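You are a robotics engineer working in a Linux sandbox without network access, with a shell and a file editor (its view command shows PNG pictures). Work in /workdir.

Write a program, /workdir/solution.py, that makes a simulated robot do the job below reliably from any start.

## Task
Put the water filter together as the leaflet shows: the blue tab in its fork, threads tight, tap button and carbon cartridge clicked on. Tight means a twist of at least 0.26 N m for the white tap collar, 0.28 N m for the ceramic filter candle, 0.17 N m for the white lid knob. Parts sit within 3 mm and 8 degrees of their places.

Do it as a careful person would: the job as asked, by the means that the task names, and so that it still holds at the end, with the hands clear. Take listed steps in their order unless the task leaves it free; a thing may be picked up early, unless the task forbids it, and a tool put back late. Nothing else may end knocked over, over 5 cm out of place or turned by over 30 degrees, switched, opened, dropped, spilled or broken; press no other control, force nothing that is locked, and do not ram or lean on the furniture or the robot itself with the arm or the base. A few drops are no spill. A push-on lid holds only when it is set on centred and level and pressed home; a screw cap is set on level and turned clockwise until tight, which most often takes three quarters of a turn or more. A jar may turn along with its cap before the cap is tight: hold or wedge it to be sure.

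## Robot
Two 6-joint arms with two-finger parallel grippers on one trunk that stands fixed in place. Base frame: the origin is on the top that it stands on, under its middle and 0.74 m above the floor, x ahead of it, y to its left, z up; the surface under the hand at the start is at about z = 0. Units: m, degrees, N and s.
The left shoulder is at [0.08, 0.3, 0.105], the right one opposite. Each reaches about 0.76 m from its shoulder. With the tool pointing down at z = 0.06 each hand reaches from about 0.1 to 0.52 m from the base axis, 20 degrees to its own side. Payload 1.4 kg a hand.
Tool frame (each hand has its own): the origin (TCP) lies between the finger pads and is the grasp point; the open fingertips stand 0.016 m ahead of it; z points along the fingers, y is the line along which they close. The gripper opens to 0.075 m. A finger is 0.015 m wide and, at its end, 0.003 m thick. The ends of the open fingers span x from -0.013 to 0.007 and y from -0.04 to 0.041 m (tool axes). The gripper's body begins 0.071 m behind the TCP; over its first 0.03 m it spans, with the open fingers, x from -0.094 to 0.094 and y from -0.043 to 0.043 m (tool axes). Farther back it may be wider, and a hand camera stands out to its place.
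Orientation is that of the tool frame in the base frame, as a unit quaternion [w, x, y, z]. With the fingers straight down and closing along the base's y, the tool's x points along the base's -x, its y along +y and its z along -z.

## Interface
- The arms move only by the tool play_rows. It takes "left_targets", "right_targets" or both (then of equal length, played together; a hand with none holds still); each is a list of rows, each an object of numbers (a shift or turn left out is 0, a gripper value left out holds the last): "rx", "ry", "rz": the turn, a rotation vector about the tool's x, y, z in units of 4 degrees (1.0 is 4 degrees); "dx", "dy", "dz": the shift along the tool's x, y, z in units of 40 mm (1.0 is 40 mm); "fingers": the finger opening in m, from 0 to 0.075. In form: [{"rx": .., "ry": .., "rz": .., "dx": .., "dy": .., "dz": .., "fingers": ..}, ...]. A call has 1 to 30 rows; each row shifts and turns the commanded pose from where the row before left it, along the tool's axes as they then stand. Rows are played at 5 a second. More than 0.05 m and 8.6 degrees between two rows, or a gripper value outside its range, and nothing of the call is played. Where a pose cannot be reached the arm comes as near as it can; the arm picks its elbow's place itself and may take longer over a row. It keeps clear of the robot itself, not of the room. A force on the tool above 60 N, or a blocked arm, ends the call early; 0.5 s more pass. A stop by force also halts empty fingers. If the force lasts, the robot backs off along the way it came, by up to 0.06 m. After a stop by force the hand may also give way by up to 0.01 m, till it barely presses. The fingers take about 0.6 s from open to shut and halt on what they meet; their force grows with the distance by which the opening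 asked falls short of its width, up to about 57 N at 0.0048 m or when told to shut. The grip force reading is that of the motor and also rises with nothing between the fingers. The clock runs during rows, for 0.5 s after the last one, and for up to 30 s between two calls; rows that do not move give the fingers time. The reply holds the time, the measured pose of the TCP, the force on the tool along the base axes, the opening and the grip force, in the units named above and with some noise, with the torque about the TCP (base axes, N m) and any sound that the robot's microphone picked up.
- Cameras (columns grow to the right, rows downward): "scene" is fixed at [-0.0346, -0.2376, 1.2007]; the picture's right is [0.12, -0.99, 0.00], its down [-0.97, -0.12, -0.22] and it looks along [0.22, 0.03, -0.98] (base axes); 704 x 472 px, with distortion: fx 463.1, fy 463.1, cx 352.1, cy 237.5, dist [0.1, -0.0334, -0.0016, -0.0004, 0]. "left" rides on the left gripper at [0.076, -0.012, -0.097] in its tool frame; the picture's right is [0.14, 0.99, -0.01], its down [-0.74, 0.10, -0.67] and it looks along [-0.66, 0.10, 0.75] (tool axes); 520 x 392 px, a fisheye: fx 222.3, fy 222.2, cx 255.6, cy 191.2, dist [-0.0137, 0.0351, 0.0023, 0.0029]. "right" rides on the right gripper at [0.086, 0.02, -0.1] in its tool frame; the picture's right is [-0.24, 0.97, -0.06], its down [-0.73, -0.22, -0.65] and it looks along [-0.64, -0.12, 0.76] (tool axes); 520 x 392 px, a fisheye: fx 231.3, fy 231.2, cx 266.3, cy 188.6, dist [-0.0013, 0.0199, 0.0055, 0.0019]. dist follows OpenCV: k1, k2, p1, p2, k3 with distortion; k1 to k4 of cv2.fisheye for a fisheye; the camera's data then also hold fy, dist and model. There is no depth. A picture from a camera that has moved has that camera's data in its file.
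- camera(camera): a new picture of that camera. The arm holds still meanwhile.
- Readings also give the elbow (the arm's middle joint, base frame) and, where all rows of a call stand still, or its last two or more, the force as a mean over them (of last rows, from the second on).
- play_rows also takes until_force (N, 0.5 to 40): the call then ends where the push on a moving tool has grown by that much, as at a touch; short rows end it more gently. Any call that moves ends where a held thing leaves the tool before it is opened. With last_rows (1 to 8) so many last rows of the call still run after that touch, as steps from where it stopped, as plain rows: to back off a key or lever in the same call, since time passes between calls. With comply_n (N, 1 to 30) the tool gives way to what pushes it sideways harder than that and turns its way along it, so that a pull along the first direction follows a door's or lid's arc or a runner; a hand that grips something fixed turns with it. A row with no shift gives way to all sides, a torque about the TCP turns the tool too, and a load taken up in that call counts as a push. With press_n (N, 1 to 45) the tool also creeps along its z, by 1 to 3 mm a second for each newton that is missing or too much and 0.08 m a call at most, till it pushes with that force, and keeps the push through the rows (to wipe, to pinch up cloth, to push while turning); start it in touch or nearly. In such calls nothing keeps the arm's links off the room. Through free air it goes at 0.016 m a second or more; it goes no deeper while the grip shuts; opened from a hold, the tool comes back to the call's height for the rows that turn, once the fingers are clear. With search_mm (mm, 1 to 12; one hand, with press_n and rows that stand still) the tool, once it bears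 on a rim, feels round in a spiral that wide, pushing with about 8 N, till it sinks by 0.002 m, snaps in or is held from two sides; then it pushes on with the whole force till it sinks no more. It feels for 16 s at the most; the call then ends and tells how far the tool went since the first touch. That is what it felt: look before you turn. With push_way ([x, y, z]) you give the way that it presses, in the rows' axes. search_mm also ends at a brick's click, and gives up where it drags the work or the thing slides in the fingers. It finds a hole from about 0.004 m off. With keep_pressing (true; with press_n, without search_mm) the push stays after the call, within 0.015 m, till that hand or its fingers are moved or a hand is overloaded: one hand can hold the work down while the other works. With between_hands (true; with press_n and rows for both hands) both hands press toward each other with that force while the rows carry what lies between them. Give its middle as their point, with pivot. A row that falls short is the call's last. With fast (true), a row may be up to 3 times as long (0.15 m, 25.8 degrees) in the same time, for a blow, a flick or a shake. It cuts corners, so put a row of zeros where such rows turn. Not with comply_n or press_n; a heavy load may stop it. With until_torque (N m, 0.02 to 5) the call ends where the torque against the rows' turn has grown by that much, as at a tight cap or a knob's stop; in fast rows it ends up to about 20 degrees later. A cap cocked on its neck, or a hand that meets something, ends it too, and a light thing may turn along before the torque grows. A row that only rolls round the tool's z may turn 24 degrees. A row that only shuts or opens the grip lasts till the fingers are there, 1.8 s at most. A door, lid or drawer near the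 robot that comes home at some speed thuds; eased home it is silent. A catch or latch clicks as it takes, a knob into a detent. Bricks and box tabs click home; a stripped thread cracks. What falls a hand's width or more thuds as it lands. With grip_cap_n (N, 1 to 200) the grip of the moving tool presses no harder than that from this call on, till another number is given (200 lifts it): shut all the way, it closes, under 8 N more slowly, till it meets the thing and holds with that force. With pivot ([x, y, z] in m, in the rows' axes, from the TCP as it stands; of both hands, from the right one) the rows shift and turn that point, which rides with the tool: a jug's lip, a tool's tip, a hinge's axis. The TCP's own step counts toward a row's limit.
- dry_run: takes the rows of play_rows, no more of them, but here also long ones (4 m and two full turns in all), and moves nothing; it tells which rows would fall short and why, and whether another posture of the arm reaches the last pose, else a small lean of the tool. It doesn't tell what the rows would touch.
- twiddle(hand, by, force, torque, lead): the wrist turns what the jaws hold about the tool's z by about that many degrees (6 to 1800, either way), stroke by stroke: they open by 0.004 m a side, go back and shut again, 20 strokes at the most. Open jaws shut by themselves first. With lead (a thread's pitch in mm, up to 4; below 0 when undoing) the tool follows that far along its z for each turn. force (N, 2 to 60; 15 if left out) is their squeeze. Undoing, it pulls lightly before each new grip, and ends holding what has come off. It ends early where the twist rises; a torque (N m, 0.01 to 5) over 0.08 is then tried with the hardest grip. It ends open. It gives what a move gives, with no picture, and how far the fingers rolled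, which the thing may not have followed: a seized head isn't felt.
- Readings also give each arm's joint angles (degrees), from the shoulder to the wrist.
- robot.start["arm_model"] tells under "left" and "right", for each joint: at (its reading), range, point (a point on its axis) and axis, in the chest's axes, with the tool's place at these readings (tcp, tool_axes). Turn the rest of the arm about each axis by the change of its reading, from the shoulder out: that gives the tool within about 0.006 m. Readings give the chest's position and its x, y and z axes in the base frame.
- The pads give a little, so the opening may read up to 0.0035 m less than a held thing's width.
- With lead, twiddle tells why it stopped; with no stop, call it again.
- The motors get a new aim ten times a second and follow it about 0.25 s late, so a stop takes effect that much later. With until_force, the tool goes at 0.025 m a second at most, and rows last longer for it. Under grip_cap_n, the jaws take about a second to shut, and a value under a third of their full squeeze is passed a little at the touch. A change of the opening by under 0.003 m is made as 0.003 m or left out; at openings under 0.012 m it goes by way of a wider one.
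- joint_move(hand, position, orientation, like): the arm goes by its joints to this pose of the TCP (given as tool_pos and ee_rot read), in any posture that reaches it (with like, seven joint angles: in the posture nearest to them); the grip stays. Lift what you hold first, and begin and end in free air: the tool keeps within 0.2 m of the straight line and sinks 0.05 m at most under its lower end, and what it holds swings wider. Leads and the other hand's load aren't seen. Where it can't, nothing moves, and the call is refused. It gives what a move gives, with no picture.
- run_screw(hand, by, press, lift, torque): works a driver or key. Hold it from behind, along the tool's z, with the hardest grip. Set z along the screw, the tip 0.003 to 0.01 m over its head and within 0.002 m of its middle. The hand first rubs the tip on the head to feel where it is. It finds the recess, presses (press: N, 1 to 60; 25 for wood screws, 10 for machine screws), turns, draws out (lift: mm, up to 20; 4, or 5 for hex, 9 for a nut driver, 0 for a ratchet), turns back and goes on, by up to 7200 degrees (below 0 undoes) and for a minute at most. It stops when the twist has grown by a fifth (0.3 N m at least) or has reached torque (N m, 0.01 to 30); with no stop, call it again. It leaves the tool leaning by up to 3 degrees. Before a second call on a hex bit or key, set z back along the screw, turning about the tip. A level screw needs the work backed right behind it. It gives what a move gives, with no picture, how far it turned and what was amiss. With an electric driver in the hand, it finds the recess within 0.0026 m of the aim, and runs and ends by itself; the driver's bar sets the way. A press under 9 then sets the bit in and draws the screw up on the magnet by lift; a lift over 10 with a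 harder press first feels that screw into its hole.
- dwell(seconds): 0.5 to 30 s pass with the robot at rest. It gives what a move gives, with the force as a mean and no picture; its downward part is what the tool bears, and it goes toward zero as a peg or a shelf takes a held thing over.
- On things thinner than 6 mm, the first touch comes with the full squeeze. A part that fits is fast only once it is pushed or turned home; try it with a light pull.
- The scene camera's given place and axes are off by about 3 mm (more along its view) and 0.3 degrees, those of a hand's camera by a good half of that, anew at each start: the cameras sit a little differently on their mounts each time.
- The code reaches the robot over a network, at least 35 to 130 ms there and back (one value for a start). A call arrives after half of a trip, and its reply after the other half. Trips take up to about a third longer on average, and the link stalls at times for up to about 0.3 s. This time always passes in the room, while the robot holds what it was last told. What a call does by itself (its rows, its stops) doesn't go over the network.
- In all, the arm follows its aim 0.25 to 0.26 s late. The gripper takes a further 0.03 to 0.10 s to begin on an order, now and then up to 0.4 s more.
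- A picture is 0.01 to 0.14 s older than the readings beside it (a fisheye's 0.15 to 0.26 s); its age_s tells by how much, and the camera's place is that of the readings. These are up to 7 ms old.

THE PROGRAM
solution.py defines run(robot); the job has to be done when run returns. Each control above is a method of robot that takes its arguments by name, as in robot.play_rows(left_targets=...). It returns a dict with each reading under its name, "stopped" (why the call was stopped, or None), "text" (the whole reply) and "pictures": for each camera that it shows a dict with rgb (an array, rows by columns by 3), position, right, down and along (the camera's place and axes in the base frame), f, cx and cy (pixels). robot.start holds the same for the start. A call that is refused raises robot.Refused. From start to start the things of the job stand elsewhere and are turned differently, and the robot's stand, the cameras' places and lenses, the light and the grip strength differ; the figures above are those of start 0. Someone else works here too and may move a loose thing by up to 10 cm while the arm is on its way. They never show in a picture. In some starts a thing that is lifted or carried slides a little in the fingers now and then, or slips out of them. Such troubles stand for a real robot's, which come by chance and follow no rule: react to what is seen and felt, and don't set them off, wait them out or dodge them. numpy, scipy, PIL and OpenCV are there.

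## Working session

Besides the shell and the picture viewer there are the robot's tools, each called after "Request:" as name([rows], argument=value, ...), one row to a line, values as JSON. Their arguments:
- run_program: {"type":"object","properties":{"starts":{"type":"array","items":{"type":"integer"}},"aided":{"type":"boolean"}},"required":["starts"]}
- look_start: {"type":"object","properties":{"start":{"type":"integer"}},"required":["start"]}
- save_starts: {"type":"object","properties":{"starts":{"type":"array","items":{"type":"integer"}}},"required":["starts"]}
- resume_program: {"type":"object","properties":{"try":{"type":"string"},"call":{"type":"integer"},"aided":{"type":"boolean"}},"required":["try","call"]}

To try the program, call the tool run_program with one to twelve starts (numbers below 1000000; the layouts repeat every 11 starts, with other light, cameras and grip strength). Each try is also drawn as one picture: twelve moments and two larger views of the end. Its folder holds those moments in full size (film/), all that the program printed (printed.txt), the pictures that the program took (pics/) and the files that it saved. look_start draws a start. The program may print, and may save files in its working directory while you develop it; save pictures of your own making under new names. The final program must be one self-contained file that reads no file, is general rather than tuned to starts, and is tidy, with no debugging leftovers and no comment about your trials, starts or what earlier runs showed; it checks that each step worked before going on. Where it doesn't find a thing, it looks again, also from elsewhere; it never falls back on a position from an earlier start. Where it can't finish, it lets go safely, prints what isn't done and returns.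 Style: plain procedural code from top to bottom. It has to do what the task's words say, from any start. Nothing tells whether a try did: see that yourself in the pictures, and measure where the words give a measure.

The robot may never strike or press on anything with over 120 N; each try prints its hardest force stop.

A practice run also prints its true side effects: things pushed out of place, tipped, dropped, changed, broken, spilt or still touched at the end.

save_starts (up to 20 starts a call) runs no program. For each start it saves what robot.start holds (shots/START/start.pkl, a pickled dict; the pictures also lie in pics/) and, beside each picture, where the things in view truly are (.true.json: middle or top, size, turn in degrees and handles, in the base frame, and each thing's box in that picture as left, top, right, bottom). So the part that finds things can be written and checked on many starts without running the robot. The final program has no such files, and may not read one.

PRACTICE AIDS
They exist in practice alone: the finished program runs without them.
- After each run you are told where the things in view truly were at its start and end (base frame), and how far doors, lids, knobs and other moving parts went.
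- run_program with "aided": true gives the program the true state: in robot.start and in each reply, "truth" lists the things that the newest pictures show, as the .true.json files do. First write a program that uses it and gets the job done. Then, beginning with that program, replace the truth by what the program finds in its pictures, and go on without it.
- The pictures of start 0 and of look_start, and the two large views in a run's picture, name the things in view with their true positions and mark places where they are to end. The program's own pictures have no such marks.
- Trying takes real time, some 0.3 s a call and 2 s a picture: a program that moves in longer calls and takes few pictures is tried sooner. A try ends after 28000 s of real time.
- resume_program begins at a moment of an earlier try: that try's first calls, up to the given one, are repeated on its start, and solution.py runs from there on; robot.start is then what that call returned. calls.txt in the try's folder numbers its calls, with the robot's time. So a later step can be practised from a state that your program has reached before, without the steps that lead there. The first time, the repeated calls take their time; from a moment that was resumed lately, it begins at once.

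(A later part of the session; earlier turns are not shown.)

View /workdir/runs/010_start6/fits00.jpg

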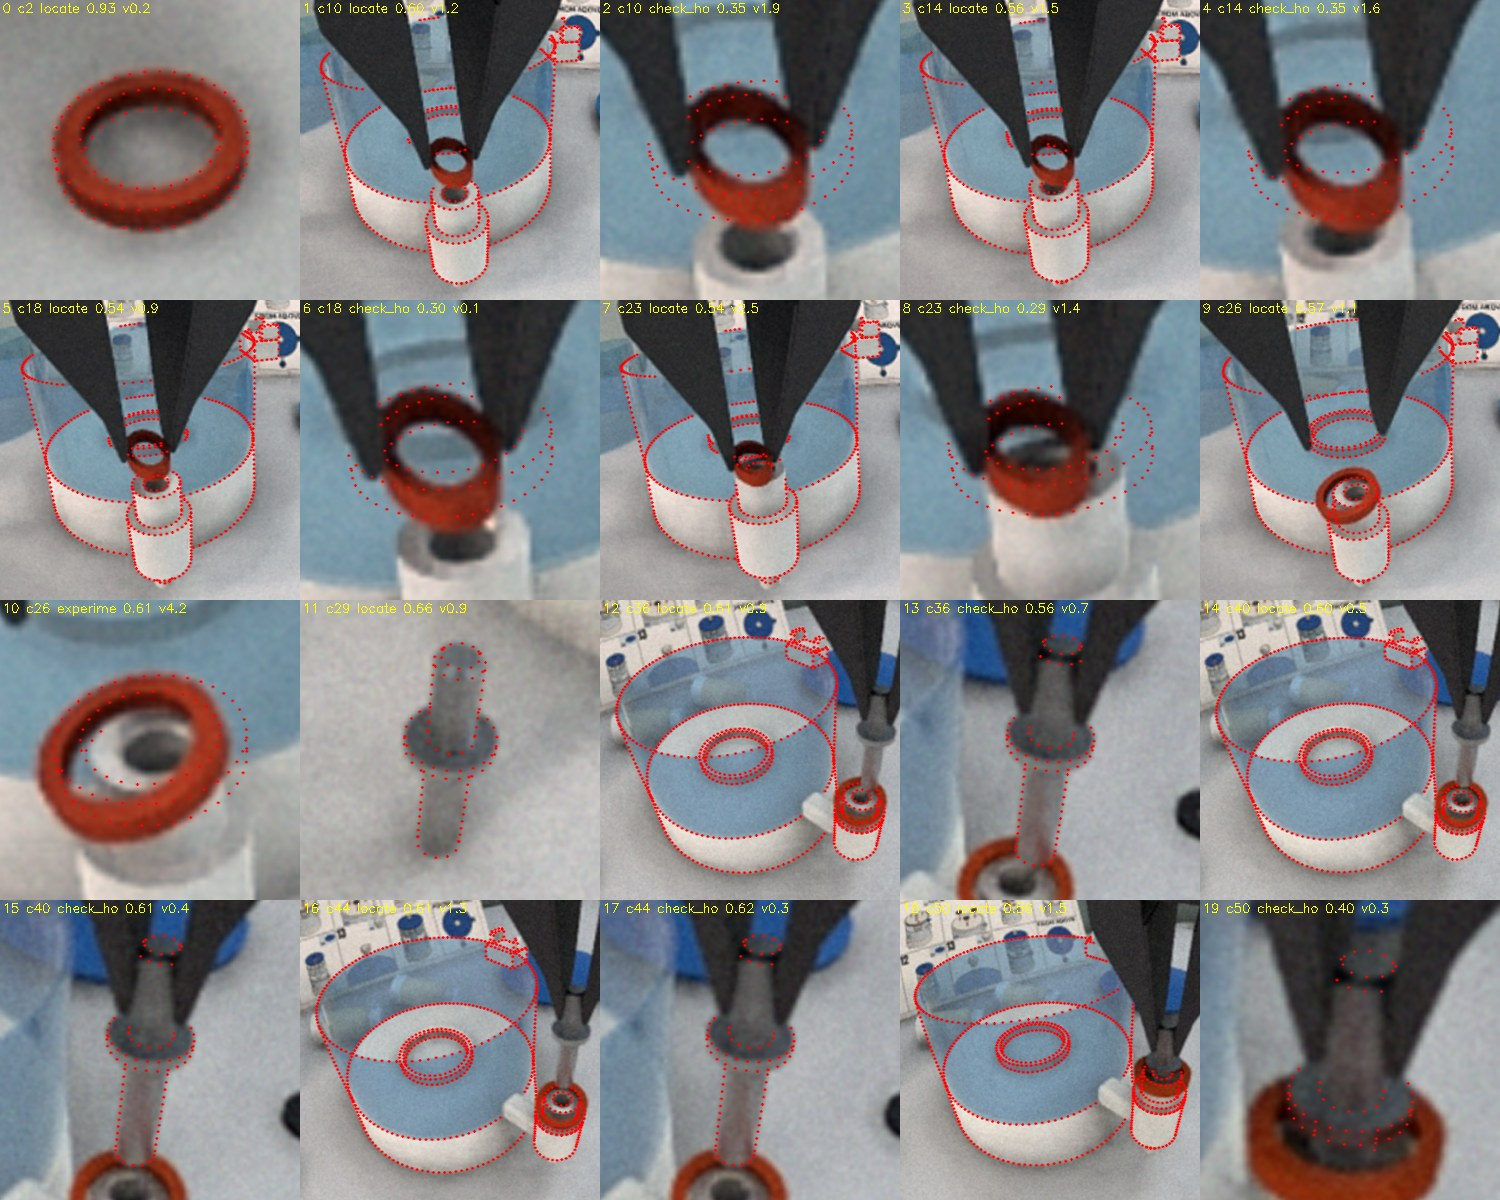

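```bash
cd /workdir; wc -l src/*.py; cat src/a_geom.py src/b_bodies.py
```

```text
   81 src/a_geom.py
  102 src/b_bodies.py
  158 src/c_vision.py
   70 src/d_shapes.py
  110 src/e_arm.py
  167 src/f_motion.py
  101 src/g_look.py
   89 src/i_plan.py
   32 src/j_hands.py
  910 total
"""Puts the water filter together in the leaflet's order. Lengths are in mm, angles in degrees."""
from types import SimpleNamespace

import cv2
import numpy as np
from numpy.linalg import inv
from scipy import ndimage
from scipy.spatial import ConvexHull
from scipy.spatial.transform import Rotation

UP = np.array([0.0, 0.0, 1.0])
cell = SimpleNamespace()  # the robot, its arms, the things on the table and what is known of them


class Trouble(Exception):
    """A step did not work out."""


# ---------------------------------------------------------------- poses
# A pose is a 4 x 4 matrix. A thing's pose also holds its size against the shapes given below.

def shift(x=0.0, y=0.0, z=0.0):
    pose = np.eye(4)
    pose[:3, 3] = x, y, z
    return pose


def spin(axis, degrees):
    """The turn about the axis "x", "y" or "z"; a stack of them for an array of angles."""
    i, j = {"x": (1, 2), "y": (2, 0), "z": (0, 1)}[axis]
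    pose = np.tile(np.eye(4), np.shape(degrees) + (1, 1))
    pose[..., i, i] = pose[..., j, j] = np.cos(np.radians(degrees))
    pose[..., j, i] = np.sin(np.radians(degrees))
    pose[..., i, j] = -pose[..., j, i]
    return pose


def nudge(offset):
    """The pose with this shift (first three values) and rotation vector (last three)."""
    pose = shift(*offset[:3])
    pose[:3, :3] = cv2.Rodrigues(np.radians(np.array(offset[3:6], float)))[0]
    return pose


def offset_of(pose):
    return np.r_[pose[:3, 3], Rotation.from_matrix(pose[:3, :3]).as_rotvec(degrees=True)]


def grow(factor):
    return np.diag([factor, factor, factor, 1.0])


def size_of(pose):
    return norm(pose[:3, 0])


def apply(pose, points):
    return np.asarray(points, float) @ np.swapaxes(pose[..., :3, :3], -1, -2) + (
        pose[:3, 3] if pose.ndim == 2 else pose[..., None, :3, 3])


def norm(vectors):
    return np.linalg.norm(vectors, axis=-1)


def wrap(degrees):
    return (degrees + 180.0) % 360.0 - 180.0


def bearing(vector):
    return np.degrees(np.arctan2(vector[..., 1], vector[..., 0]))


def lean(pose):
    return np.degrees(np.arccos(np.clip(pose[2, 2] / size_of(pose), -1, 1)))


def slopes_of(function, values):
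    """The derivatives of the function by each of the values, along the last axis."""
    here = function(values)
    return np.stack([function(values + 1e-3 * step) - here for step in np.eye(len(values))], -1) * 1e3


# ---------------------------------------------------------------- shapes: lists of bodies

FAR = 60.0  # distances to a shape are known up to this


def lathe(profile, x=0.0, y=0.0, clear=False):
    """A body of revolution. profile: corners (radius, height, weight of that edge), clockwise from the top."""
    corners = np.array(profile, float)
    (radius, top), bottom = corners[:, :2].max(0), corners[:, 1].min()
    grid = np.zeros((int((top - bottom + 2 * FAR) * 5) + 2, int((radius + FAR) * 5) + 2), np.uint8)
    cv2.fillPoly(grid, [np.round((corners[:, :2] + (0, FAR - bottom)) * 5).astype(np.int32)], 1)
    outside, within = (cv2.distanceTransform(mask, cv2.DIST_L2, 5) for mask in (1 - grid, grid))
    return {"corners": corners, "grid": (outside - np.maximum(within - 1, 0)) / 5, "pose": shift(x, y), "clear": clear,
            "low": np.array([-radius, -radius, bottom]), "high": np.array([radius, radius, top])}


def post(x, y, radius, top, bottom=0.0):
    return lathe([(0, top, 0), (radius, top, 1), (radius, bottom, 1), (0, bottom, 0)], x, y)


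def hull(corners, weight=1.0):
    """A convex body with these corners; its sharp edges count with this weight."""
    corners = np.array(corners, float)
    body = ConvexHull(corners)
    lines = [corners[np.delete(face, k)] for i, face in enumerate(body.simplices)
             for k, j in enumerate(body.neighbors[i])
             if j > i and weight and body.equations[i, :3] @ body.equations[j, :3] < 0.9]
    return {"planes": np.unique(body.equations.round(5), axis=0), "lines": lines, "weight": weight,
            "pose": np.eye(4), "clear": False, "low": corners.min(0), "high": corners.max(0)}


def box(xs, ys, zs, weight=1.0):
    return hull([(x, y, z) for x in xs for y in ys for z in zs], weight)


def placed(shape, pose):
    return [dict(body, pose=pose @ body["pose"]) for body in shape]


def distances(shape, points, most=FAR):
    """How far each point lies outside the shape, up to most."""
    flat = points.reshape(-1, 3)
    nearest = np.full(len(flat), most)
    for body in shape:
        size = size_of(body["pose"])
        middle = apply(body["pose"], (body["low"] + body["high"]) / 2)
        near = np.flatnonzero(np.abs(flat[:, 1] - middle[1]) < size * norm(body["high"] - body["low"]) / 2 + most)
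        local = apply(inv(body["pose"]), flat[near])
        within = np.all((local > body["low"] - most) & (local < body["high"] + most), -1)
        near, local = near[within], local[within]
        if "planes" in body:
            found = (local @ body["planes"][:, :3].T + body["planes"][:, 3]).max(1)
        else:
            column = np.minimum(np.hypot(local[:, 0], local[:, 1]), body["high"][0] + FAR) * 5 + 0.5
            found = body["grid"][((local[:, 2] - body["low"][2] + FAR) * 5 + 0.5).astype(int), column.astype(int)]
        nearest[near] = np.minimum(nearest[near], found * size)
    return nearest.reshape(points.shape[:-1])


def body_outline(body, eye, spacing):
    """Pieces of a body's edges and flanks as seen from eye: each its points, directions and weight."""
    lines = [(a, b, body["weight"]) for a, b in body.get("lines", [])]
    corners = body.get("corners", np.zeros((0, 3)))
    facing = np.arctan2(eye[1], eye[0])
    for (r, z, weight), (r2, z2, _) in zip(corners, np.roll(corners, -1, 0)):
        if r > 0 and weight > 0:
            count = int(np.clip(2 * np.pi * r / spacing, 10, 120))
            a = facing + np.arange(count) * 2 * np.pi / count
            yield (np.stack([r * np.cos(a), r * np.sin(a), z + 0 * a], 1),
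                   np.stack([-np.sin(a), np.cos(a), 0 * a], 1), weight)
        if z - z2 > 0.5 and max(r, r2) > 0:
            cosine = (r + (r2 - r) * (eye[2] - z) / (z2 - z)) / max(np.hypot(*eye[:2]), 1e-6)
            for a in (facing + np.arccos(cosine) * side for side in (1, -1) if abs(cosine) < 1):
                out = np.array([np.cos(a), np.sin(a), 0.0])
                lines.append((r * out + z * UP, r2 * out + z2 * UP, 1.0))
    for a, b, weight in lines:
        count = int(norm(b - a) / spacing + 0.3)
        yield (a + (np.arange(count)[:, None] + 0.5) / max(count, 1) * (b - a),
               np.tile((b - a) / norm(b - a), (count, 1)), weight)


def outline(shape, eye, pitch):
    """Points on the shape's edges and flanks, pitch apart as seen from eye, with directions and weights."""
    points, ways, weights = [], [], []
    for body in shape:
        local = apply(inv(body["pose"]), eye)
        for piece, way, weight in body_outline(body, local, pitch * norm(local - (body["low"] + body["high"]) / 2)):
            points.append(apply(body["pose"], piece))
            ways.append(way @ body["pose"][:3, :3].T)
            weights.append(np.full(len(piece), float(weight)))
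    return np.concatenate(points), np.concatenate(ways), np.concatenate(weights)


def hidden(screen, points, eye, length=330):
    """Which points the screen, a shape, hides from eye."""
    length = min(norm(points - eye).max(initial=0) - 25, length)
    steps = np.r_[0.7, 1.3, np.arange(2.0, 30.0, 1.4), np.arange(30.0, length, 3.0)]
    rays = (eye - points) / norm(eye - points)[:, None]
    along = points[:, None] + rays[:, None] * steps[:, None]
    return (distances([body for body in screen if not body["clear"]], along, 0.0) < -0.15).any(1)
```

```bash
cd /workdir; cat src/c_vision.py src/d_shapes.py
```

```text
# ---------------------------------------------------------------- pictures and edge fitting

def to_pixels(view, points):
    """Pixels of points that are given in the camera's axes."""
    k = view.dist
    x, y, z = points[..., 0], points[..., 1], points[..., 2]
    if view.model == "fisheye":
        r = np.hypot(x, y) + 1e-12
        a = np.minimum(np.arctan2(r, z), 1.5)
        gain = a * (1 + a ** 2 * (k[0] + a ** 2 * (k[1] + a ** 2 * (k[2] + a ** 2 * k[3])))) / r
        u, v = x * gain, y * gain
    else:
        x, y = x / z, y / z
        r2 = np.minimum(x * x + y * y, 2.0)
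        gain = 1 + r2 * (k[0] + r2 * (k[1] + r2 * k[4]))
        u = x * gain + 2 * k[2] * x * y + k[3] * (r2 + 2 * x * x)
        v = y * gain + k[2] * (r2 + 2 * y * y) + 2 * k[3] * x * y
    return np.stack([view.f * u + view.cx, view.fy * v + view.cy], -1)


def sample(image, pixels):
    flat = pixels.reshape(-1, pixels.shape[-2], 2).astype(np.float32)
    return cv2.remap(image, flat, None, cv2.INTER_LINEAR).reshape(pixels.shape[:-1] + image.shape[2:])


def camera_pose(picture):
    pose = shift(*np.array(picture["position"]) * 1000)
    axes = np.array([picture["right"], picture["down"], picture["along"]]).T
    pose[:3, :3] = Rotation.from_matrix(axes).as_matrix()
    return pose


def prepare(picture):
    """A view: the picture with its camera's pose, its valid area and its edge directions."""
    view = SimpleNamespace(**{key: picture[key] for key in ("f", "fy", "cx", "cy", "dist", "model")})
    view.pose = camera_pose(picture)
    rgb = picture["rgb"].astype(np.float32)
    view.valid = np.ones(rgb.shape[:2], np.uint8)
    if view.model == "fisheye":
        v, u = np.indices(view.valid.shape)
        radius = np.hypot(u - view.cx, v - view.cy)
        lit = cv2.blur(rgb.max(2), (3, 3)) > 25
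        view.valid = (radius < np.percentile(radius[lit], 99.9) - 5).astype(np.uint8)
    view.valid[:3] = view.valid[-3:] = view.valid[:, :3] = view.valid[:, -3:] = 0
    view.rgb = rgb / np.percentile(rgb[view.valid > 0], 85, axis=0).astype(np.float32)
    grey = view.rgb.mean(2, keepdims=True)
    view.image = np.concatenate([grey, view.rgb - grey], 2)
    smooth = cv2.GaussianBlur(view.image, (0, 0), 1.0)
    gx, gy = (cv2.Sobel(smooth, -1, *order, scale=0.125) for order in ((1, 0), (0, 1)))
    power = (gx * gx + gy * gy).sum(2)
    view.noise = max(float(np.sqrt(np.percentile(power[view.valid > 0], 35))), 0.002)
    field = np.stack([(gx * gx - gy * gy).sum(2), 2 * (gx * gy).sum(2)], -1)
    view.field = (field * (view.valid / (power + (3 * view.noise) ** 2))[..., None]).astype(np.float32)
    return view


def visible_edges(view, shape, pose, screen):
    """The shape's edges that are hidden neither by itself nor by the screen."""
    points, ways, weights = outline(shape, apply(inv(pose), view.pose[:3, 3]), 3.5 / view.f)
    seen = ~hidden(placed(shape, pose) + screen, apply(pose, points), view.pose[:3, 3])
    return points[seen], ways[seen], weights[seen]


def project(view, pose, points, ways):
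    """Pixels of these edge points and the edges' normals there."""
    frame = inv(view.pose) @ pose
    pixels = to_pixels(view, apply(frame, points))
    along = to_pixels(view, apply(frame, points + ways * 0.1)) - pixels
    along /= norm(along)[:, None] + 1e-12
    return pixels, np.stack([-along[:, 1], along[:, 0]], 1)


def edge_scores(field, pixels, normals, weights):
    """How well edges at these pixels (last axis but one) agree with the picture: 0 by chance, 1 at best."""
    doubled = np.stack([normals[:, 0] ** 2 - normals[:, 1] ** 2, 2 * normals[:, 0] * normals[:, 1]], 1)
    found = sample(field, pixels).reshape(pixels.shape[:-2] + (-1,))
    return found @ (doubled * weights[:, None]).ravel() / (weights.sum() + 1e-9)


def edge_offsets(view, pixels, normals, reach):
    """For each point, how far along its normal the picture's edge lies, and how clear that edge is."""
    across = np.arange(-reach - 1.5, reach + 1.51, 0.25)
    along = np.stack([normals[:, 1], -normals[:, 0]], 1)
    strip = sum(sample(view.image, (pixels + along * t)[:, None] + normals[:, None] * across[:, None])
                for t in (-1.5, -0.5, 0.5, 1.5)) / 4
    slope = norm(ndimage.gaussian_filter1d(strip, 2.4, axis=1, order=1, mode="nearest")) * 4
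    clear = slope ** 2 / (slope ** 2 + (4 * view.noise) ** 2)
    peak = (slope >= np.roll(slope, 1, 1)) & (slope > np.roll(slope, -1, 1)) & (np.abs(across) <= reach)
    merit = peak * np.sqrt(slope) * clear * np.exp(-0.5 * (across / (0.6 * reach)) ** 2)
    rows, best = np.arange(len(pixels)), np.clip(merit.argmax(1), 1, len(across) - 2)
    low, mid, high = slope[rows, best - 1], slope[rows, best], slope[rows, best + 1]
    offsets = across[best] + 0.125 * np.clip((high - low) / (2 * mid - low - high + 1e-12), -1, 1)
    return offsets, clear[rows, best] * peak[rows, best] * (sample(view.valid, pixels[None])[0] > 0)


def pixel_slopes(view, pose, spread, values, points):
    frame = inv(view.pose) @ pose
    return slopes_of(lambda v: to_pixels(view, apply(frame @ nudge(spread @ v), points)), values)


def refine(view, edges, pose, spread, values, reaches):
    """Draws the edges onto the picture's edges, starting from these values."""
    points, ways, weights = edges
    for reach in reaches:
        pixels, normals = project(view, pose @ nudge(spread @ values), points, ways)
        offsets, clear = edge_offsets(view, pixels, normals, reach)
        slopes = np.einsum("ni,nik->nk", normals, pixel_slopes(view, pose, spread, values, points))
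        step = np.zeros(len(values))
        for width in (1.0, 0.5, 0.3, 0.3):
            trust = clear * weights / (1 + ((offsets - slopes @ step) / (width * reach)) ** 2) ** 2
            trust *= 3 / (1 + trust.sum() / 60)
            information = slopes.T @ (slopes * trust[:, None]) + np.eye(len(values))
            step = np.linalg.solve(information, slopes.T @ (trust * offsets) - values)
        values = values + step
    found = pose @ nudge(spread @ values)
    pixels, normals = project(view, found, points, ways)
    weights = weights * (sample(view.valid, pixels[None])[0] > 0)
    score = float(edge_scores(view.field, pixels[None], normals, weights)[0])
    return SimpleNamespace(pose=found, values=values, doubt=inv(information), score=score)


def match(view, edges, pose, spread):
    """The best fit of the edges near pose. spread turns values of 0 +- 1 into offsets in the pose's axes."""
    points, ways, weights = edges
    count = spread.shape[1]
    pixels, normals = project(view, pose, points, ways)
    some = np.flatnonzero(sample(view.valid, pixels[None])[0] > 0) if len(points) else []
    if len(some) < 12:
        return SimpleNamespace(pose=pose, values=np.zeros(count), doubt=np.eye(count), score=0.0)
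    some = some[::len(some) // 200 + 1]
    rng = np.random.default_rng(0)
    slopes = pixel_slopes(view, pose, spread, np.zeros(count), points[some]).reshape(-1, count)
    metric = np.linalg.cholesky(slopes.T @ slopes / len(some) + 1e-6 * np.eye(count))
    guesses = rng.normal(size=(int(np.clip(25 * (metric ** 2).sum(), 300, 8000)), count)) * 1.3
    for blur, keep in ((2.5, 60), (2.0, 40), (1.2, 25), (0.5, 5)):
        moved = pixels[some] + (guesses @ slopes.T).reshape(len(guesses), -1, 2)
        field = cv2.GaussianBlur(view.field, (0, 0), blur)
        merit = edge_scores(field, moved, normals[some], weights[some]) - 0.003 * (guesses ** 2).sum(1)
        guesses, best = guesses[np.argsort(-merit)], []
        while len(guesses) and len(best) < keep:
            best.append(guesses[0])
            guesses = guesses[norm((guesses - guesses[0]) @ metric) > max(blur, 1.5)]
        scatter = np.linalg.cholesky(inv(2 * np.eye(count) + metric @ metric.T * (1.2 / blur) ** 2))
        guesses = np.concatenate([best, np.repeat(best, 40, 0) + rng.normal(size=(len(best) * 40, count)) @ scatter.T])
    fits = [refine(view, edges, pose, spread, values, (4, 3, 2.5, 2, 1.5)) for values in best]
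    return max(fits, key=lambda found: found.score - 0.004 * found.values @ found.values)


def fit(view, shape, pose, spread, screen):
    """Fits the shape to the view; once more with fresh edges if it lay far from pose."""
    spread = np.diag(spread) if np.ndim(spread) == 1 else spread
    found = match(view, visible_edges(view, shape, pose, screen), pose, spread)
    edges = visible_edges(view, shape, found.pose, screen)
    if found.score > 0.1 and len(edges[0]) > 12:
        found = refine(view, edges, pose, spread, found.values, (3, 2, 1.5, 1.5))
    return found


# ---------------------------------------------------------------- the parts and the gripper

TAP_Y = -124.4
STUDS = [(45.2 * np.cos(a), 45.2 * np.sin(a)) for a in np.radians([60, 180, 300])]
TAP = [lathe([(5.3, 88.7, 1), (10.4, 88.7, 1), (10.4, 71.5, 0.5), (14.7, 71.5, 1), (14.7, 38, 1), (4.5, 38, 0),
              (4.5, 22, 0.5), (0, 22, 0), (0, 50, 0), (5.3, 50, 0)], 0, TAP_Y)]
SHAPES = {
    "base": [lathe([(0, 44.9, 0), (28.2, 44.9, 0.5), (28.2, 51.3, 1), (32, 51.3, 0.5), (32, 44.9, 1), (84.1, 44.9, 1),
                    (88.2, 0, 1), (0, 0, 0)]),
             lathe([(81.5, 120.3, 0), (83.8, 120.3, 1), (83.8, 44.9, 0), (81.5, 44.9, 0)], clear=True),
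             box((-9, 9), (-111, -83), (44, 62), 0), box((83.4, 103.2), (-16.5, 16.5), (102.5, 116.9)),
             box((89.6, 103.2), (12, 16.5), (116.9, 127.5)), box((89.6, 103.2), (-16.5, -12), (116.9, 127.5))] + TAP,
    "spindle": [lathe([(0, 60.2, 0), (3.6, 60.2, 1), (4.8, 58.6, 0.5), (4.8, 38, 0.5), (9.3, 38, 1), (9.3, 35.5, 0.5),
                       (4.8, 35.5, 0), (4.8, 1, 1), (0, 0, 0)])],
    "seal": [lathe([(10.8, 4.6, 1), (14.9, 4.6, 1), (14.9, 0, 1), (10.8, 0, 1)])],
    "collar": [lathe([(5.2, 20.3, 1), (15.8, 20.3, 1), (15.8, 0, 1), (10.8, 0, 0), (10.8, 16, 0), (5.2, 16, 0)])],
    "button": [lathe([(0, 18, 0), (7, 17, 0), (13.4, 14.6, 1), (13.4, 0, 1), (0, 0, 0)])],
    "mineral": [lathe([(0, 39.3, 0), (11, 39.3, 0), (12.4, 38, 1), (12.4, 30.6, 0.5), (27.3, 30.6, 1), (27.3, 26.2, 1),
                       (27.3, 4.9, 1), (27.3, 0, 1), (0, 0, 0)])],
    "carbon": [lathe([(0, 29.6, 0), (24.5, 29.6, 0), (26.8, 28.4, 1), (26.8, 4.9, 1), (27.2, 0, 1), (0, 0, 0)])],
    "deck": [lathe([(0, 44.1, 0), (8.4, 44.1, 1), (8.4, 18.4, 1), (79.9, 18.4, 1), (79.9, 12.3, 0.5), (87, 12.3, 1),
                    (87, 7.4, 1), (80, 7.4, 0), (80, 0, 0), (0, 0, 0)]),
             box((86, 111.2), (-10.8, 10.8), (9.5, 12))] + [post(x, y, 5, 37.7, 18.4) for x, y in STUDS],
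    "washer": [lathe([(5.9, 4.5, 1), (16.8, 4.5, 1), (16.8, 0, 1), (5.9, 0, 1)])],
    "candle": [lathe([(0, 92.8, 0), (11.8, 92.8, 1), (11.8, 78.3, 1), (14, 78.3, 0), (18.7, 72.5, 0), (18.7, 15.7, 1),
                      (18.7, 0, 1), (5.3, 0, 1), (5.3, 14, 0), (0, 14, 0)])],
    "sleeve": [lathe([(20.2, 69, 1), (22.9, 69, 1), (22.9, 62.3, 1), (22.9, 6, 1), (22.9, 0, 1), (20.2, 0, 0)])],
    "tank": [lathe([(81.3, 116.4, 0), (83.4, 116.4, 1), (83.4, 0, 1), (81.3, 0, 0)], clear=True)],
    "lid": [lathe([(0, 46.5, 0), (2, 46.5, 1), (3, 45.5, 0), (3, 35.1, 1), (11.5, 35.1, 1), (11.5, 20.4, 1),
                   (86.8, 11.9, 1), (86.8, 6.9, 1), (80, 6.9, 0), (80, 0, 0), (0, 0, 0)])],
    "knob": [lathe([(0, 28.5, 0), (10, 27.3, 0), (17.3, 24.8, 1), (17.3, 17.6, 0.5), (11.7, 17.6, 0), (11.7, 0, 1),
                    (0, 0, 0)])],
}
FINGER_RIDGE = np.array([(-45.5, 1.7, -31.2), (-4.9, -0.5, 13.2), (6.5, 0.0, 15.4), (7.0, 2.2, 14.8),
                         (7.0, 7.15, -12.4), (7.0, 21.2, -46.0)])


def gripper_shape(opening):
    tip = [(-7, 0.3, 16.5), (8, 0.3, 16.5), (-7, 3, 16.5), (8, 3, 16.5),
           (-31, 0.3, -12), (8, 0.3, -12), (-31, 8.5, -12), (8, 8.5, -12)]
    root = tip[4:] + [(-58, 0.5, -38), (-95, 1, -50), (-95, 25, -50), (8, 25, -50),
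                      (-95, 1, -72), (8, 1, -72), (-95, 25, -72), (8, 25, -72)]
    fingers = [hull([(x, side * (y + opening / 2), z) for x, y, z in corners], 0)
               for side in (1, -1) for corners in (tip, root)]
    return fingers + [box((-96, 13), (-52, 52), (-97, -62), 0), box((-76, -12), (-33, 33), (-200, -97), 0)]


def gripper_balls(opening, camera):
    """Balls (x, y, z, radius) that outline the hand."""
    balls = []
    for z in (15, 10, 4, -3, -11, -20, -29, -39, -50, -62):
        back, thick = np.interp(z, (-50, -39, 0, 15), (-94, -53, -18, -5)), np.interp(z, (-50, -12, 15), (25, 7, 3))
        for x in np.linspace(back, 7, int((7 - back) / (6 - z / 7)) + 2):
            balls += [(x, side * (opening / 2 + y), z, 0) for side in (1, -1) for y in (0, thick)[x not in (back, 7):]]
    balls += [(x, y, -80, 19) for x in (-79, -54, -29, -4) for y in (-35, -12, 12, 35)]
    balls += [(-44, 0, z, 33) for z in (-115, -140, -165)]
    return np.array(balls + [(x, camera[1], -105, 10) for x in (15, 35, 55)] + [(*camera + (7, 0, -8), 24)])


def finger_edges(opening):
    points, ways = [], []
    for side in (1, -1):
        ridge = (FINGER_RIDGE + (0, opening / 2, 0)) * (1, side, 1)
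        for a, b in zip(ridge, ridge[1:]):
            count = int(norm(b - a) / 3 + 0.6)
            points += [a + (b - a) * (k + 0.5) / count for k in range(count)]
            ways += [(b - a) / norm(b - a)] * count
    return np.array(points), np.array(ways), np.ones(len(points))
```

```bash
cd /workdir; cat src/e_arm.py src/f_motion.py
```

```text
# ---------------------------------------------------------------- the arms and their errors
# The readings come from the motors, so the hands truly stand off them. A Kalman filter learns that
# from every fit of a thing. Its state, cell.errors, holds a block for each arm and one for the thing in view.

DOWN = np.diag([-1.0, 1.0, -1.0, 1.0])
WRIST = shift(-44, 0, -166.3)
LOW = np.array([-148.0, -88, 2, -88, 2, -118])
HIGH = np.array([173.0, 118, 175, 88, 178, 118])
PLAY_DOUBT = [0.6, 0.6, 0.6, 0.2, 0.2, 0.2]
ARM_DOUBT = ([1, 1.5, 1.5, 2.5, 2, 2]  # joint zeros
             + [0.5, 0.5, 0.7]  # sag of the three pitch joints
             + [12, 12, 8, 0.7, 1.5, 0.3]  # the arm's foot
             + [1.5, 1.5, 1.5, 0.4, 0.4, 0.4]  # the tool on the wrist
             + PLAY_DOUBT)  # play, anew in each picture
THING = slice(2 * len(ARM_DOUBT), 2 * len(ARM_DOUBT) + 3)  # x, y and turn of the thing in view
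LOOKS, TABLE, SIZE = range(THING.stop, THING.stop + 3)  # its apparent size, the table's height, all things' size


def links(arm, joints):
    """The poses of the upper arm, the forearm, the wrist and the tool."""
    q = np.moveaxis(joints, -1, 0)
    upper = arm.foot @ spin("z", -arm.side * q[0]) @ shift(20, 0, 105) @ spin("y", q[1])
    fore = upper @ shift(z=264) @ spin("y", q[2] - 90)
    wrist = fore @ shift(245, 0, 60) @ spin("y", q[3] - 90)
    hand = wrist @ shift(z=-74) @ spin("x", arm.side * (q[4] - 90)) @ spin("z", arm.side * q[5])
    return upper, fore, wrist, hand @ DOWN @ inv(WRIST)


def joints_of(arm, tool):
    """The joint angles that give this tool pose, or each of a stack; nan where it is too far."""
    wrist = inv(arm.foot) @ tool @ WRIST @ DOWN
    heading = bearing(wrist[..., :3, 3])
    wrist = spin("z", -heading) @ wrist
    swing = np.degrees(np.arcsin(np.clip(-wrist[..., 1, 2], -1, 1)))
    pitch = np.arctan2(wrist[..., 0, 2], wrist[..., 2, 2])
    roll = bearing((spin("x", -swing) @ spin("y", -np.degrees(pitch)) @ wrist)[..., :3, 0])
    out, up = wrist[..., 0, 3] - 20 + 74 * np.sin(pitch), wrist[..., 2, 3] - 105 + 74 * np.cos(pitch)
    fore = np.hypot(245, 60)
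    cosine = (out ** 2 + up ** 2 - 264 ** 2 - fore ** 2) / (2 * 264 * fore)
    bend = np.arccos(np.where(np.abs(cosine) < 1, cosine, np.nan))
    shoulder = np.degrees(np.arctan2(out, up) - np.arctan2(fore * np.sin(bend), 264 + fore * np.cos(bend)))
    elbow = np.degrees(bend + np.arctan2(60, 245))
    return np.stack([-arm.side * heading, shoulder, elbow, np.degrees(pitch) + 180 - shoulder - elbow,
                     90 + arm.side * swing, arm.side * roll], -1)


def joint_margin(joints):
    return np.nan_to_num(np.minimum(joints - LOW, HIGH - joints).min(-1), nan=-99.0)


def joint_errors(errors, joints):
    sag = np.zeros(joints.shape)
    sag[..., 1:4] = errors[6:9] * np.sin(np.radians(np.cumsum(joints[..., 1:4], -1)))
    return errors[:6] + sag


def true_tool(arm, joints=None, errors=None):
    """Where the tool truly is at these joint readings (the present ones if none are given)."""
    joints = arm.joints if joints is None else joints
    errors = (cell.errors if errors is None else errors)[arm.block]
    tool = links(arm, joints + joint_errors(errors, joints))[3]
    return arm.foot @ nudge(errors[9:15]) @ inv(arm.foot) @ tool @ nudge(errors[15:21] + errors[21:27])


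def joints_for(arm, tool):
    """The joint readings at which the tool truly has this pose."""
    errors = cell.errors[arm.block]
    joints = joints_of(arm, arm.foot @ inv(arm.foot @ nudge(errors[9:15])) @ tool
                       @ inv(nudge(errors[15:21] + errors[21:27])))
    return joints - joint_errors(errors, joints - joint_errors(errors, joints))


def forget(part, doubts):
    """Starts this part of the filter's state anew, at zero."""
    cell.errors[part] = cell.doubt[part, :] = cell.doubt[:, part] = 0
    cell.doubt[part, part] = np.diag(np.square(doubts))


def note(reply):
    """Takes over the readings of a reply."""
    cell.reply = reply
    for arm in cell.arms:
        arm.read = shift(*np.array(reply[arm.name + "_tool_pos"]) * 1000)
        arm.read[:3, :3] = Rotation.from_quat(np.roll(reply[arm.name + "_ee_rot"], -1)).as_matrix()
        arm.joints = joints_of(arm, arm.read)
        arm.opening = reply[arm.name + "_opening"] * 1000
        arm.force = np.array(reply.get(arm.name + "_mean force", reply[arm.name + "_contact_force"]))
        arm.torque = np.array(reply[arm.name + "_wrist_torque"])


def set_up(robot):
    """The arms, their cameras' true places on the hands, and the filter."""
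    count = len(ARM_DOUBT)
    cell.robot, cell.things, cell.watched = robot, [], None
    cell.arms = [SimpleNamespace(name=name, side=side, foot=shift(60, 300 * side), load=None,
                                 block=slice(i * count, (i + 1) * count))
                 for i, (name, side) in enumerate((("left", 1), ("right", -1)))]
    cell.errors = np.zeros(SIZE + 1)
    cell.doubt = np.diag(np.square(ARM_DOUBT * 2 + [0, 0, 0, 0, 5, 2.0]))
    note(robot.start)
    for arm in cell.arms:
        view = prepare(robot.start["pictures"][arm.name])
        fingers = match(view, finger_edges(arm.opening), arm.read, np.eye(6, 3) * 1.5)
        arm.bracket = inv(arm.read) @ view.pose
        arm.mount = inv(fingers.pose) @ view.pose if fingers.score > 0.5 else arm.bracket
        slopes = slopes_of(lambda errors: true_tool(arm, errors=errors)[:3, 3], cell.errors)
        gain = cell.doubt @ slopes.T @ inv(slopes @ cell.doubt @ slopes.T + 4.0 ** 2 * np.eye(3))
        cell.doubt -= gain @ slopes @ cell.doubt


# ---------------------------------------------------------------- keeping clear and moving

ROOM = 22.0  # more clearance than this counts no further
UPPER_ARM, FOREARM = [box((-35, 35), (-40, 40), (-30, 300), 0)], [box((-35, 275), (-40, 40), (-30, 100), 0)]
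WRIST_LINK = [box((-40, 35), (-35, 35), (-110, 0), 0)]
ARM_BALLS = [np.array([(x, 0, 60, 33) for x in (90, 130, 170, 210, 245)]), np.array([(0, 0, -40, 33)])]
STAND = [post(0, 0, 52, 35, -10), box((-24, 24), (-24, 24), (0, 700))] + [
    body for y in (300, -300) for body in (post(60, y, 42, 150, -10), box((22, 98), (y - 102, y + 102), (-10, 18)))]


def arm_shape(arm):
    tool = true_tool(arm)
    parts = [placed(shape, pose) for shape, pose in zip((UPPER_ARM, FOREARM, WRIST_LINK), links(arm, arm.joints))]
    camera = box(*(arm.mount[:3, 3, None] + ((-65, 25), (-18, 18), (-25, 12))), 0)
    return sum(parts, placed(gripper_shape(arm.opening) + [camera], tool))


def other(arm):
    return cell.arms[arm.side > 0]


def obstacles(*without):
    """Everything on the table as one shape."""
    standing = [thing for thing in cell.things if not any(thing is it for it in without)
                and not any(thing is arm.load for arm in cell.arms)]
    return sum((placed(thing.shape, thing.pose) for thing in standing), STAND + cell.clutter)


def clearance(arm, joints, opening, around, carried=None):
    """For each set of joint angles, how near the arm and the points it carries come to the shape around."""
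    tools = true_tool(arm, joints)
    groups = [(tools, gripper_balls(opening, arm.mount[:3, 3])), *zip(links(arm, joints)[1:3], ARM_BALLS)]
    if carried is not None:
        groups.append((tools, np.c_[carried, np.zeros(len(carried))]))
    points = np.concatenate([apply(poses, balls[:, :3]) for poses, balls in groups], 1)
    radii = np.concatenate([balls[:, 3] for _, balls in groups])
    over_table = points[..., 2] - cell.errors[TABLE] + 10 * (radii == 0)
    return np.minimum((np.minimum(distances(around, points), over_table) - radii).min(1), ROOM)


def skin(shape):
    """Points that outline a shape for keeping it clear of others."""
    spacing = max(8.0, shape[0]["high"][0] / 4)
    points = np.concatenate([outline(shape, np.array(eye), spacing / 1e4)[0] for eye in ((1e4, 0, 0), (0, 1e4, 0))])
    return points[np.unique(np.round(points / spacing * 1.5), axis=0, return_index=True)[1]]


def play(arm, rows, **options):
    """Plays the rows. Tells whether a force or torque ended them early."""
    for first in range(0, len(rows), 30):
        note(cell.robot.play_rows(**{arm.name + "_targets": rows[first:first + 30]}, **options))
        if "out of reach" in cell.reply["text"]:
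            raise Trouble(f"the {arm.name} arm does not reach there")
        if cell.reply["stopped"]:
            return True
    return False


def rows_through(arm, joints, brisk=False):
    """Rows from the tool's reading through the poses of these joint readings; brisk ones skip some."""
    if joint_margin(joints).min() < -1:
        raise Trouble(f"the {arm.name} arm does not reach there")

    def length(a, b):
        step = offset_of(inv(a) @ b)
        return max(norm(step[:3]) / 47, norm(step[3:]) / 8.3)

    poses, here, rows = links(arm, joints)[3], arm.read, []
    for i, pose in enumerate(poses):
        if brisk and i + 1 < len(poses) and length(here, poses[i + 1]) < 1:
            continue
        step, count = offset_of(inv(here) @ pose), int(length(here, pose)) + 1
        for k in range(count):
            part = offset_of(inv(nudge(step * k / count)) @ nudge(step * (k + 1) / count))
            rows.append(dict(zip(("dx", "dy", "dz", "rx", "ry", "rz"), (part / (40, 40, 40, 4, 4, 4)).tolist())))
        here = pose
    return rows


def line(start, goal, stride):
    """Poses on the straight way to goal, at most stride apart."""
    step = offset_of(inv(start) @ goal)
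    count = int(max(norm(step[:3]) / stride, norm(step[3:]) / min(stride / 2, 6))) + 1
    return np.array([start @ nudge(step * k / count) for k in range(1, count + 1)])


def move(arm, goal, stride=15.0, rest=1, **options):
    """Moves the tool straight to goal, then rests for so many rows."""
    rows = rows_through(arm, joints_for(arm, line(true_tool(arm), goal, stride)))
    return play(arm, rows + [{"dx": 0.0}] * rest, **options)


def settle(arm, goal, within=0.5):
    """Moves to goal and corrects what the soft joints fell short by."""
    for _ in range(3):
        error = offset_of(inv(true_tool(arm)) @ goal)
        if norm(error[:3]) < within and norm(error[3:]) < 1:
            return
        move(arm, goal)


def rise(arm, height, stride=15.0):
    """Straight up by this height, or as far as the arm gets."""
    joints = joints_for(arm, line(true_tool(arm), shift(z=height) @ true_tool(arm), stride))
    joints = joints[np.cumprod(joint_margin(joints) > 0.5) > 0]
    if len(joints):
        play(arm, rows_through(arm, joints))


def set_fingers(arm, opening, rows=4, **options):
    play(arm, [{"fingers": float(np.clip(opening, 0, 75)) / 1000}] * rows, **options)


def way_to(arm, goal):
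    """Joint readings along a free way to the goal's, by way of up to two points above its ends."""
    around = obstacles() + arm_shape(other(arm))
    carried = apply(arm.load.hold, skin(arm.load.shape)) if arm.load else None
    ends = np.array([arm.joints, goal])
    end_points, end_gaps = true_tool(arm, ends)[:, :3, 3], clearance(arm, ends, arm.opening, around, carried)

    def leg(a, b, stride=4):
        return np.linspace(a, b, int(np.abs(b - a) @ (1, 1, 0.7, 0.5, 0.4, 0.3) / stride) + 2)[1:]

    def spare(a, b):
        joints = leg(a, b)
        away = norm(true_tool(arm, joints)[:, None, :3, 3] - end_points)
        wanted = np.minimum((end_gaps - 2 + 0.15 * away).min(1), ROOM - 2)
        return (clearance(arm, joints, arm.opening, around, carried) - wanted).min()

    rng, near = np.random.default_rng(0), [[end] for end in ends]
    tried = {}
    for scatter in (0, 0.4, 0.7, 1.0, 1.3, 1.3):
        for end, points in zip(ends, near):
            raised = end + scatter * rng.normal((0, -22, -8, 0, 0, 0), (8, 14, 18, 18, 8, 20), (6, 6))
            points += [q for q in np.clip(raised, LOW + 3, HIGH - 3) if scatter and spare(end, q) > 0]
        pairs = [(i, j) for i in range(len(near[0])) for j in range(len(near[1])) if (i, j) not in tried]
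        pairs.sort(key=lambda p: norm(np.diff([ends[0], near[0][p[0]], near[1][p[1]], ends[1]], axis=0)).sum())
        for i, j in pairs[:14]:
            tried[i, j] = spare(near[0][i], near[1][j])
            if tried[i, j] > 0:
                corners = [ends[0], near[0][i], near[1][j], ends[1]]
                return np.concatenate([leg(a, b, 1) for a, b in zip(corners, corners[1:])])
    raise Trouble(f"no free way for the {arm.name} arm")


def travel(arm, goal, opening=None):
    """Takes the tool through free air to the goal pose; an empty hand takes on this opening there."""
    joints = joints_for(arm, goal)
    if joint_margin(joints) < 0:
        raise Trouble(f"the {arm.name} arm does not reach there")
    rest = {"dx": 0.0} if opening is None else {"fingers": min(opening, 75) / 1000}
    if play(arm, rows_through(arm, way_to(arm, joints), brisk=True) + [rest] * 2):
        raise Trouble(f"the {arm.name} arm was stopped on its way")


def tool_at(point, heading, tilt):
    """The tool pose at a point, with level jaws; the fingers lean from straight down toward the heading."""
    return shift(*point) @ spin("z", heading) @ spin("y", -tilt) @ DOWN


def park(arm):
    """Takes the arm high and to its own side."""
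    goal = arm.foot @ spin("z", 55 * arm.side) @ tool_at((290, 0, 260), 0, 40)
    if norm(true_tool(arm)[:3, 3] - goal[:3, 3]) > 30:
        travel(arm, goal)
```

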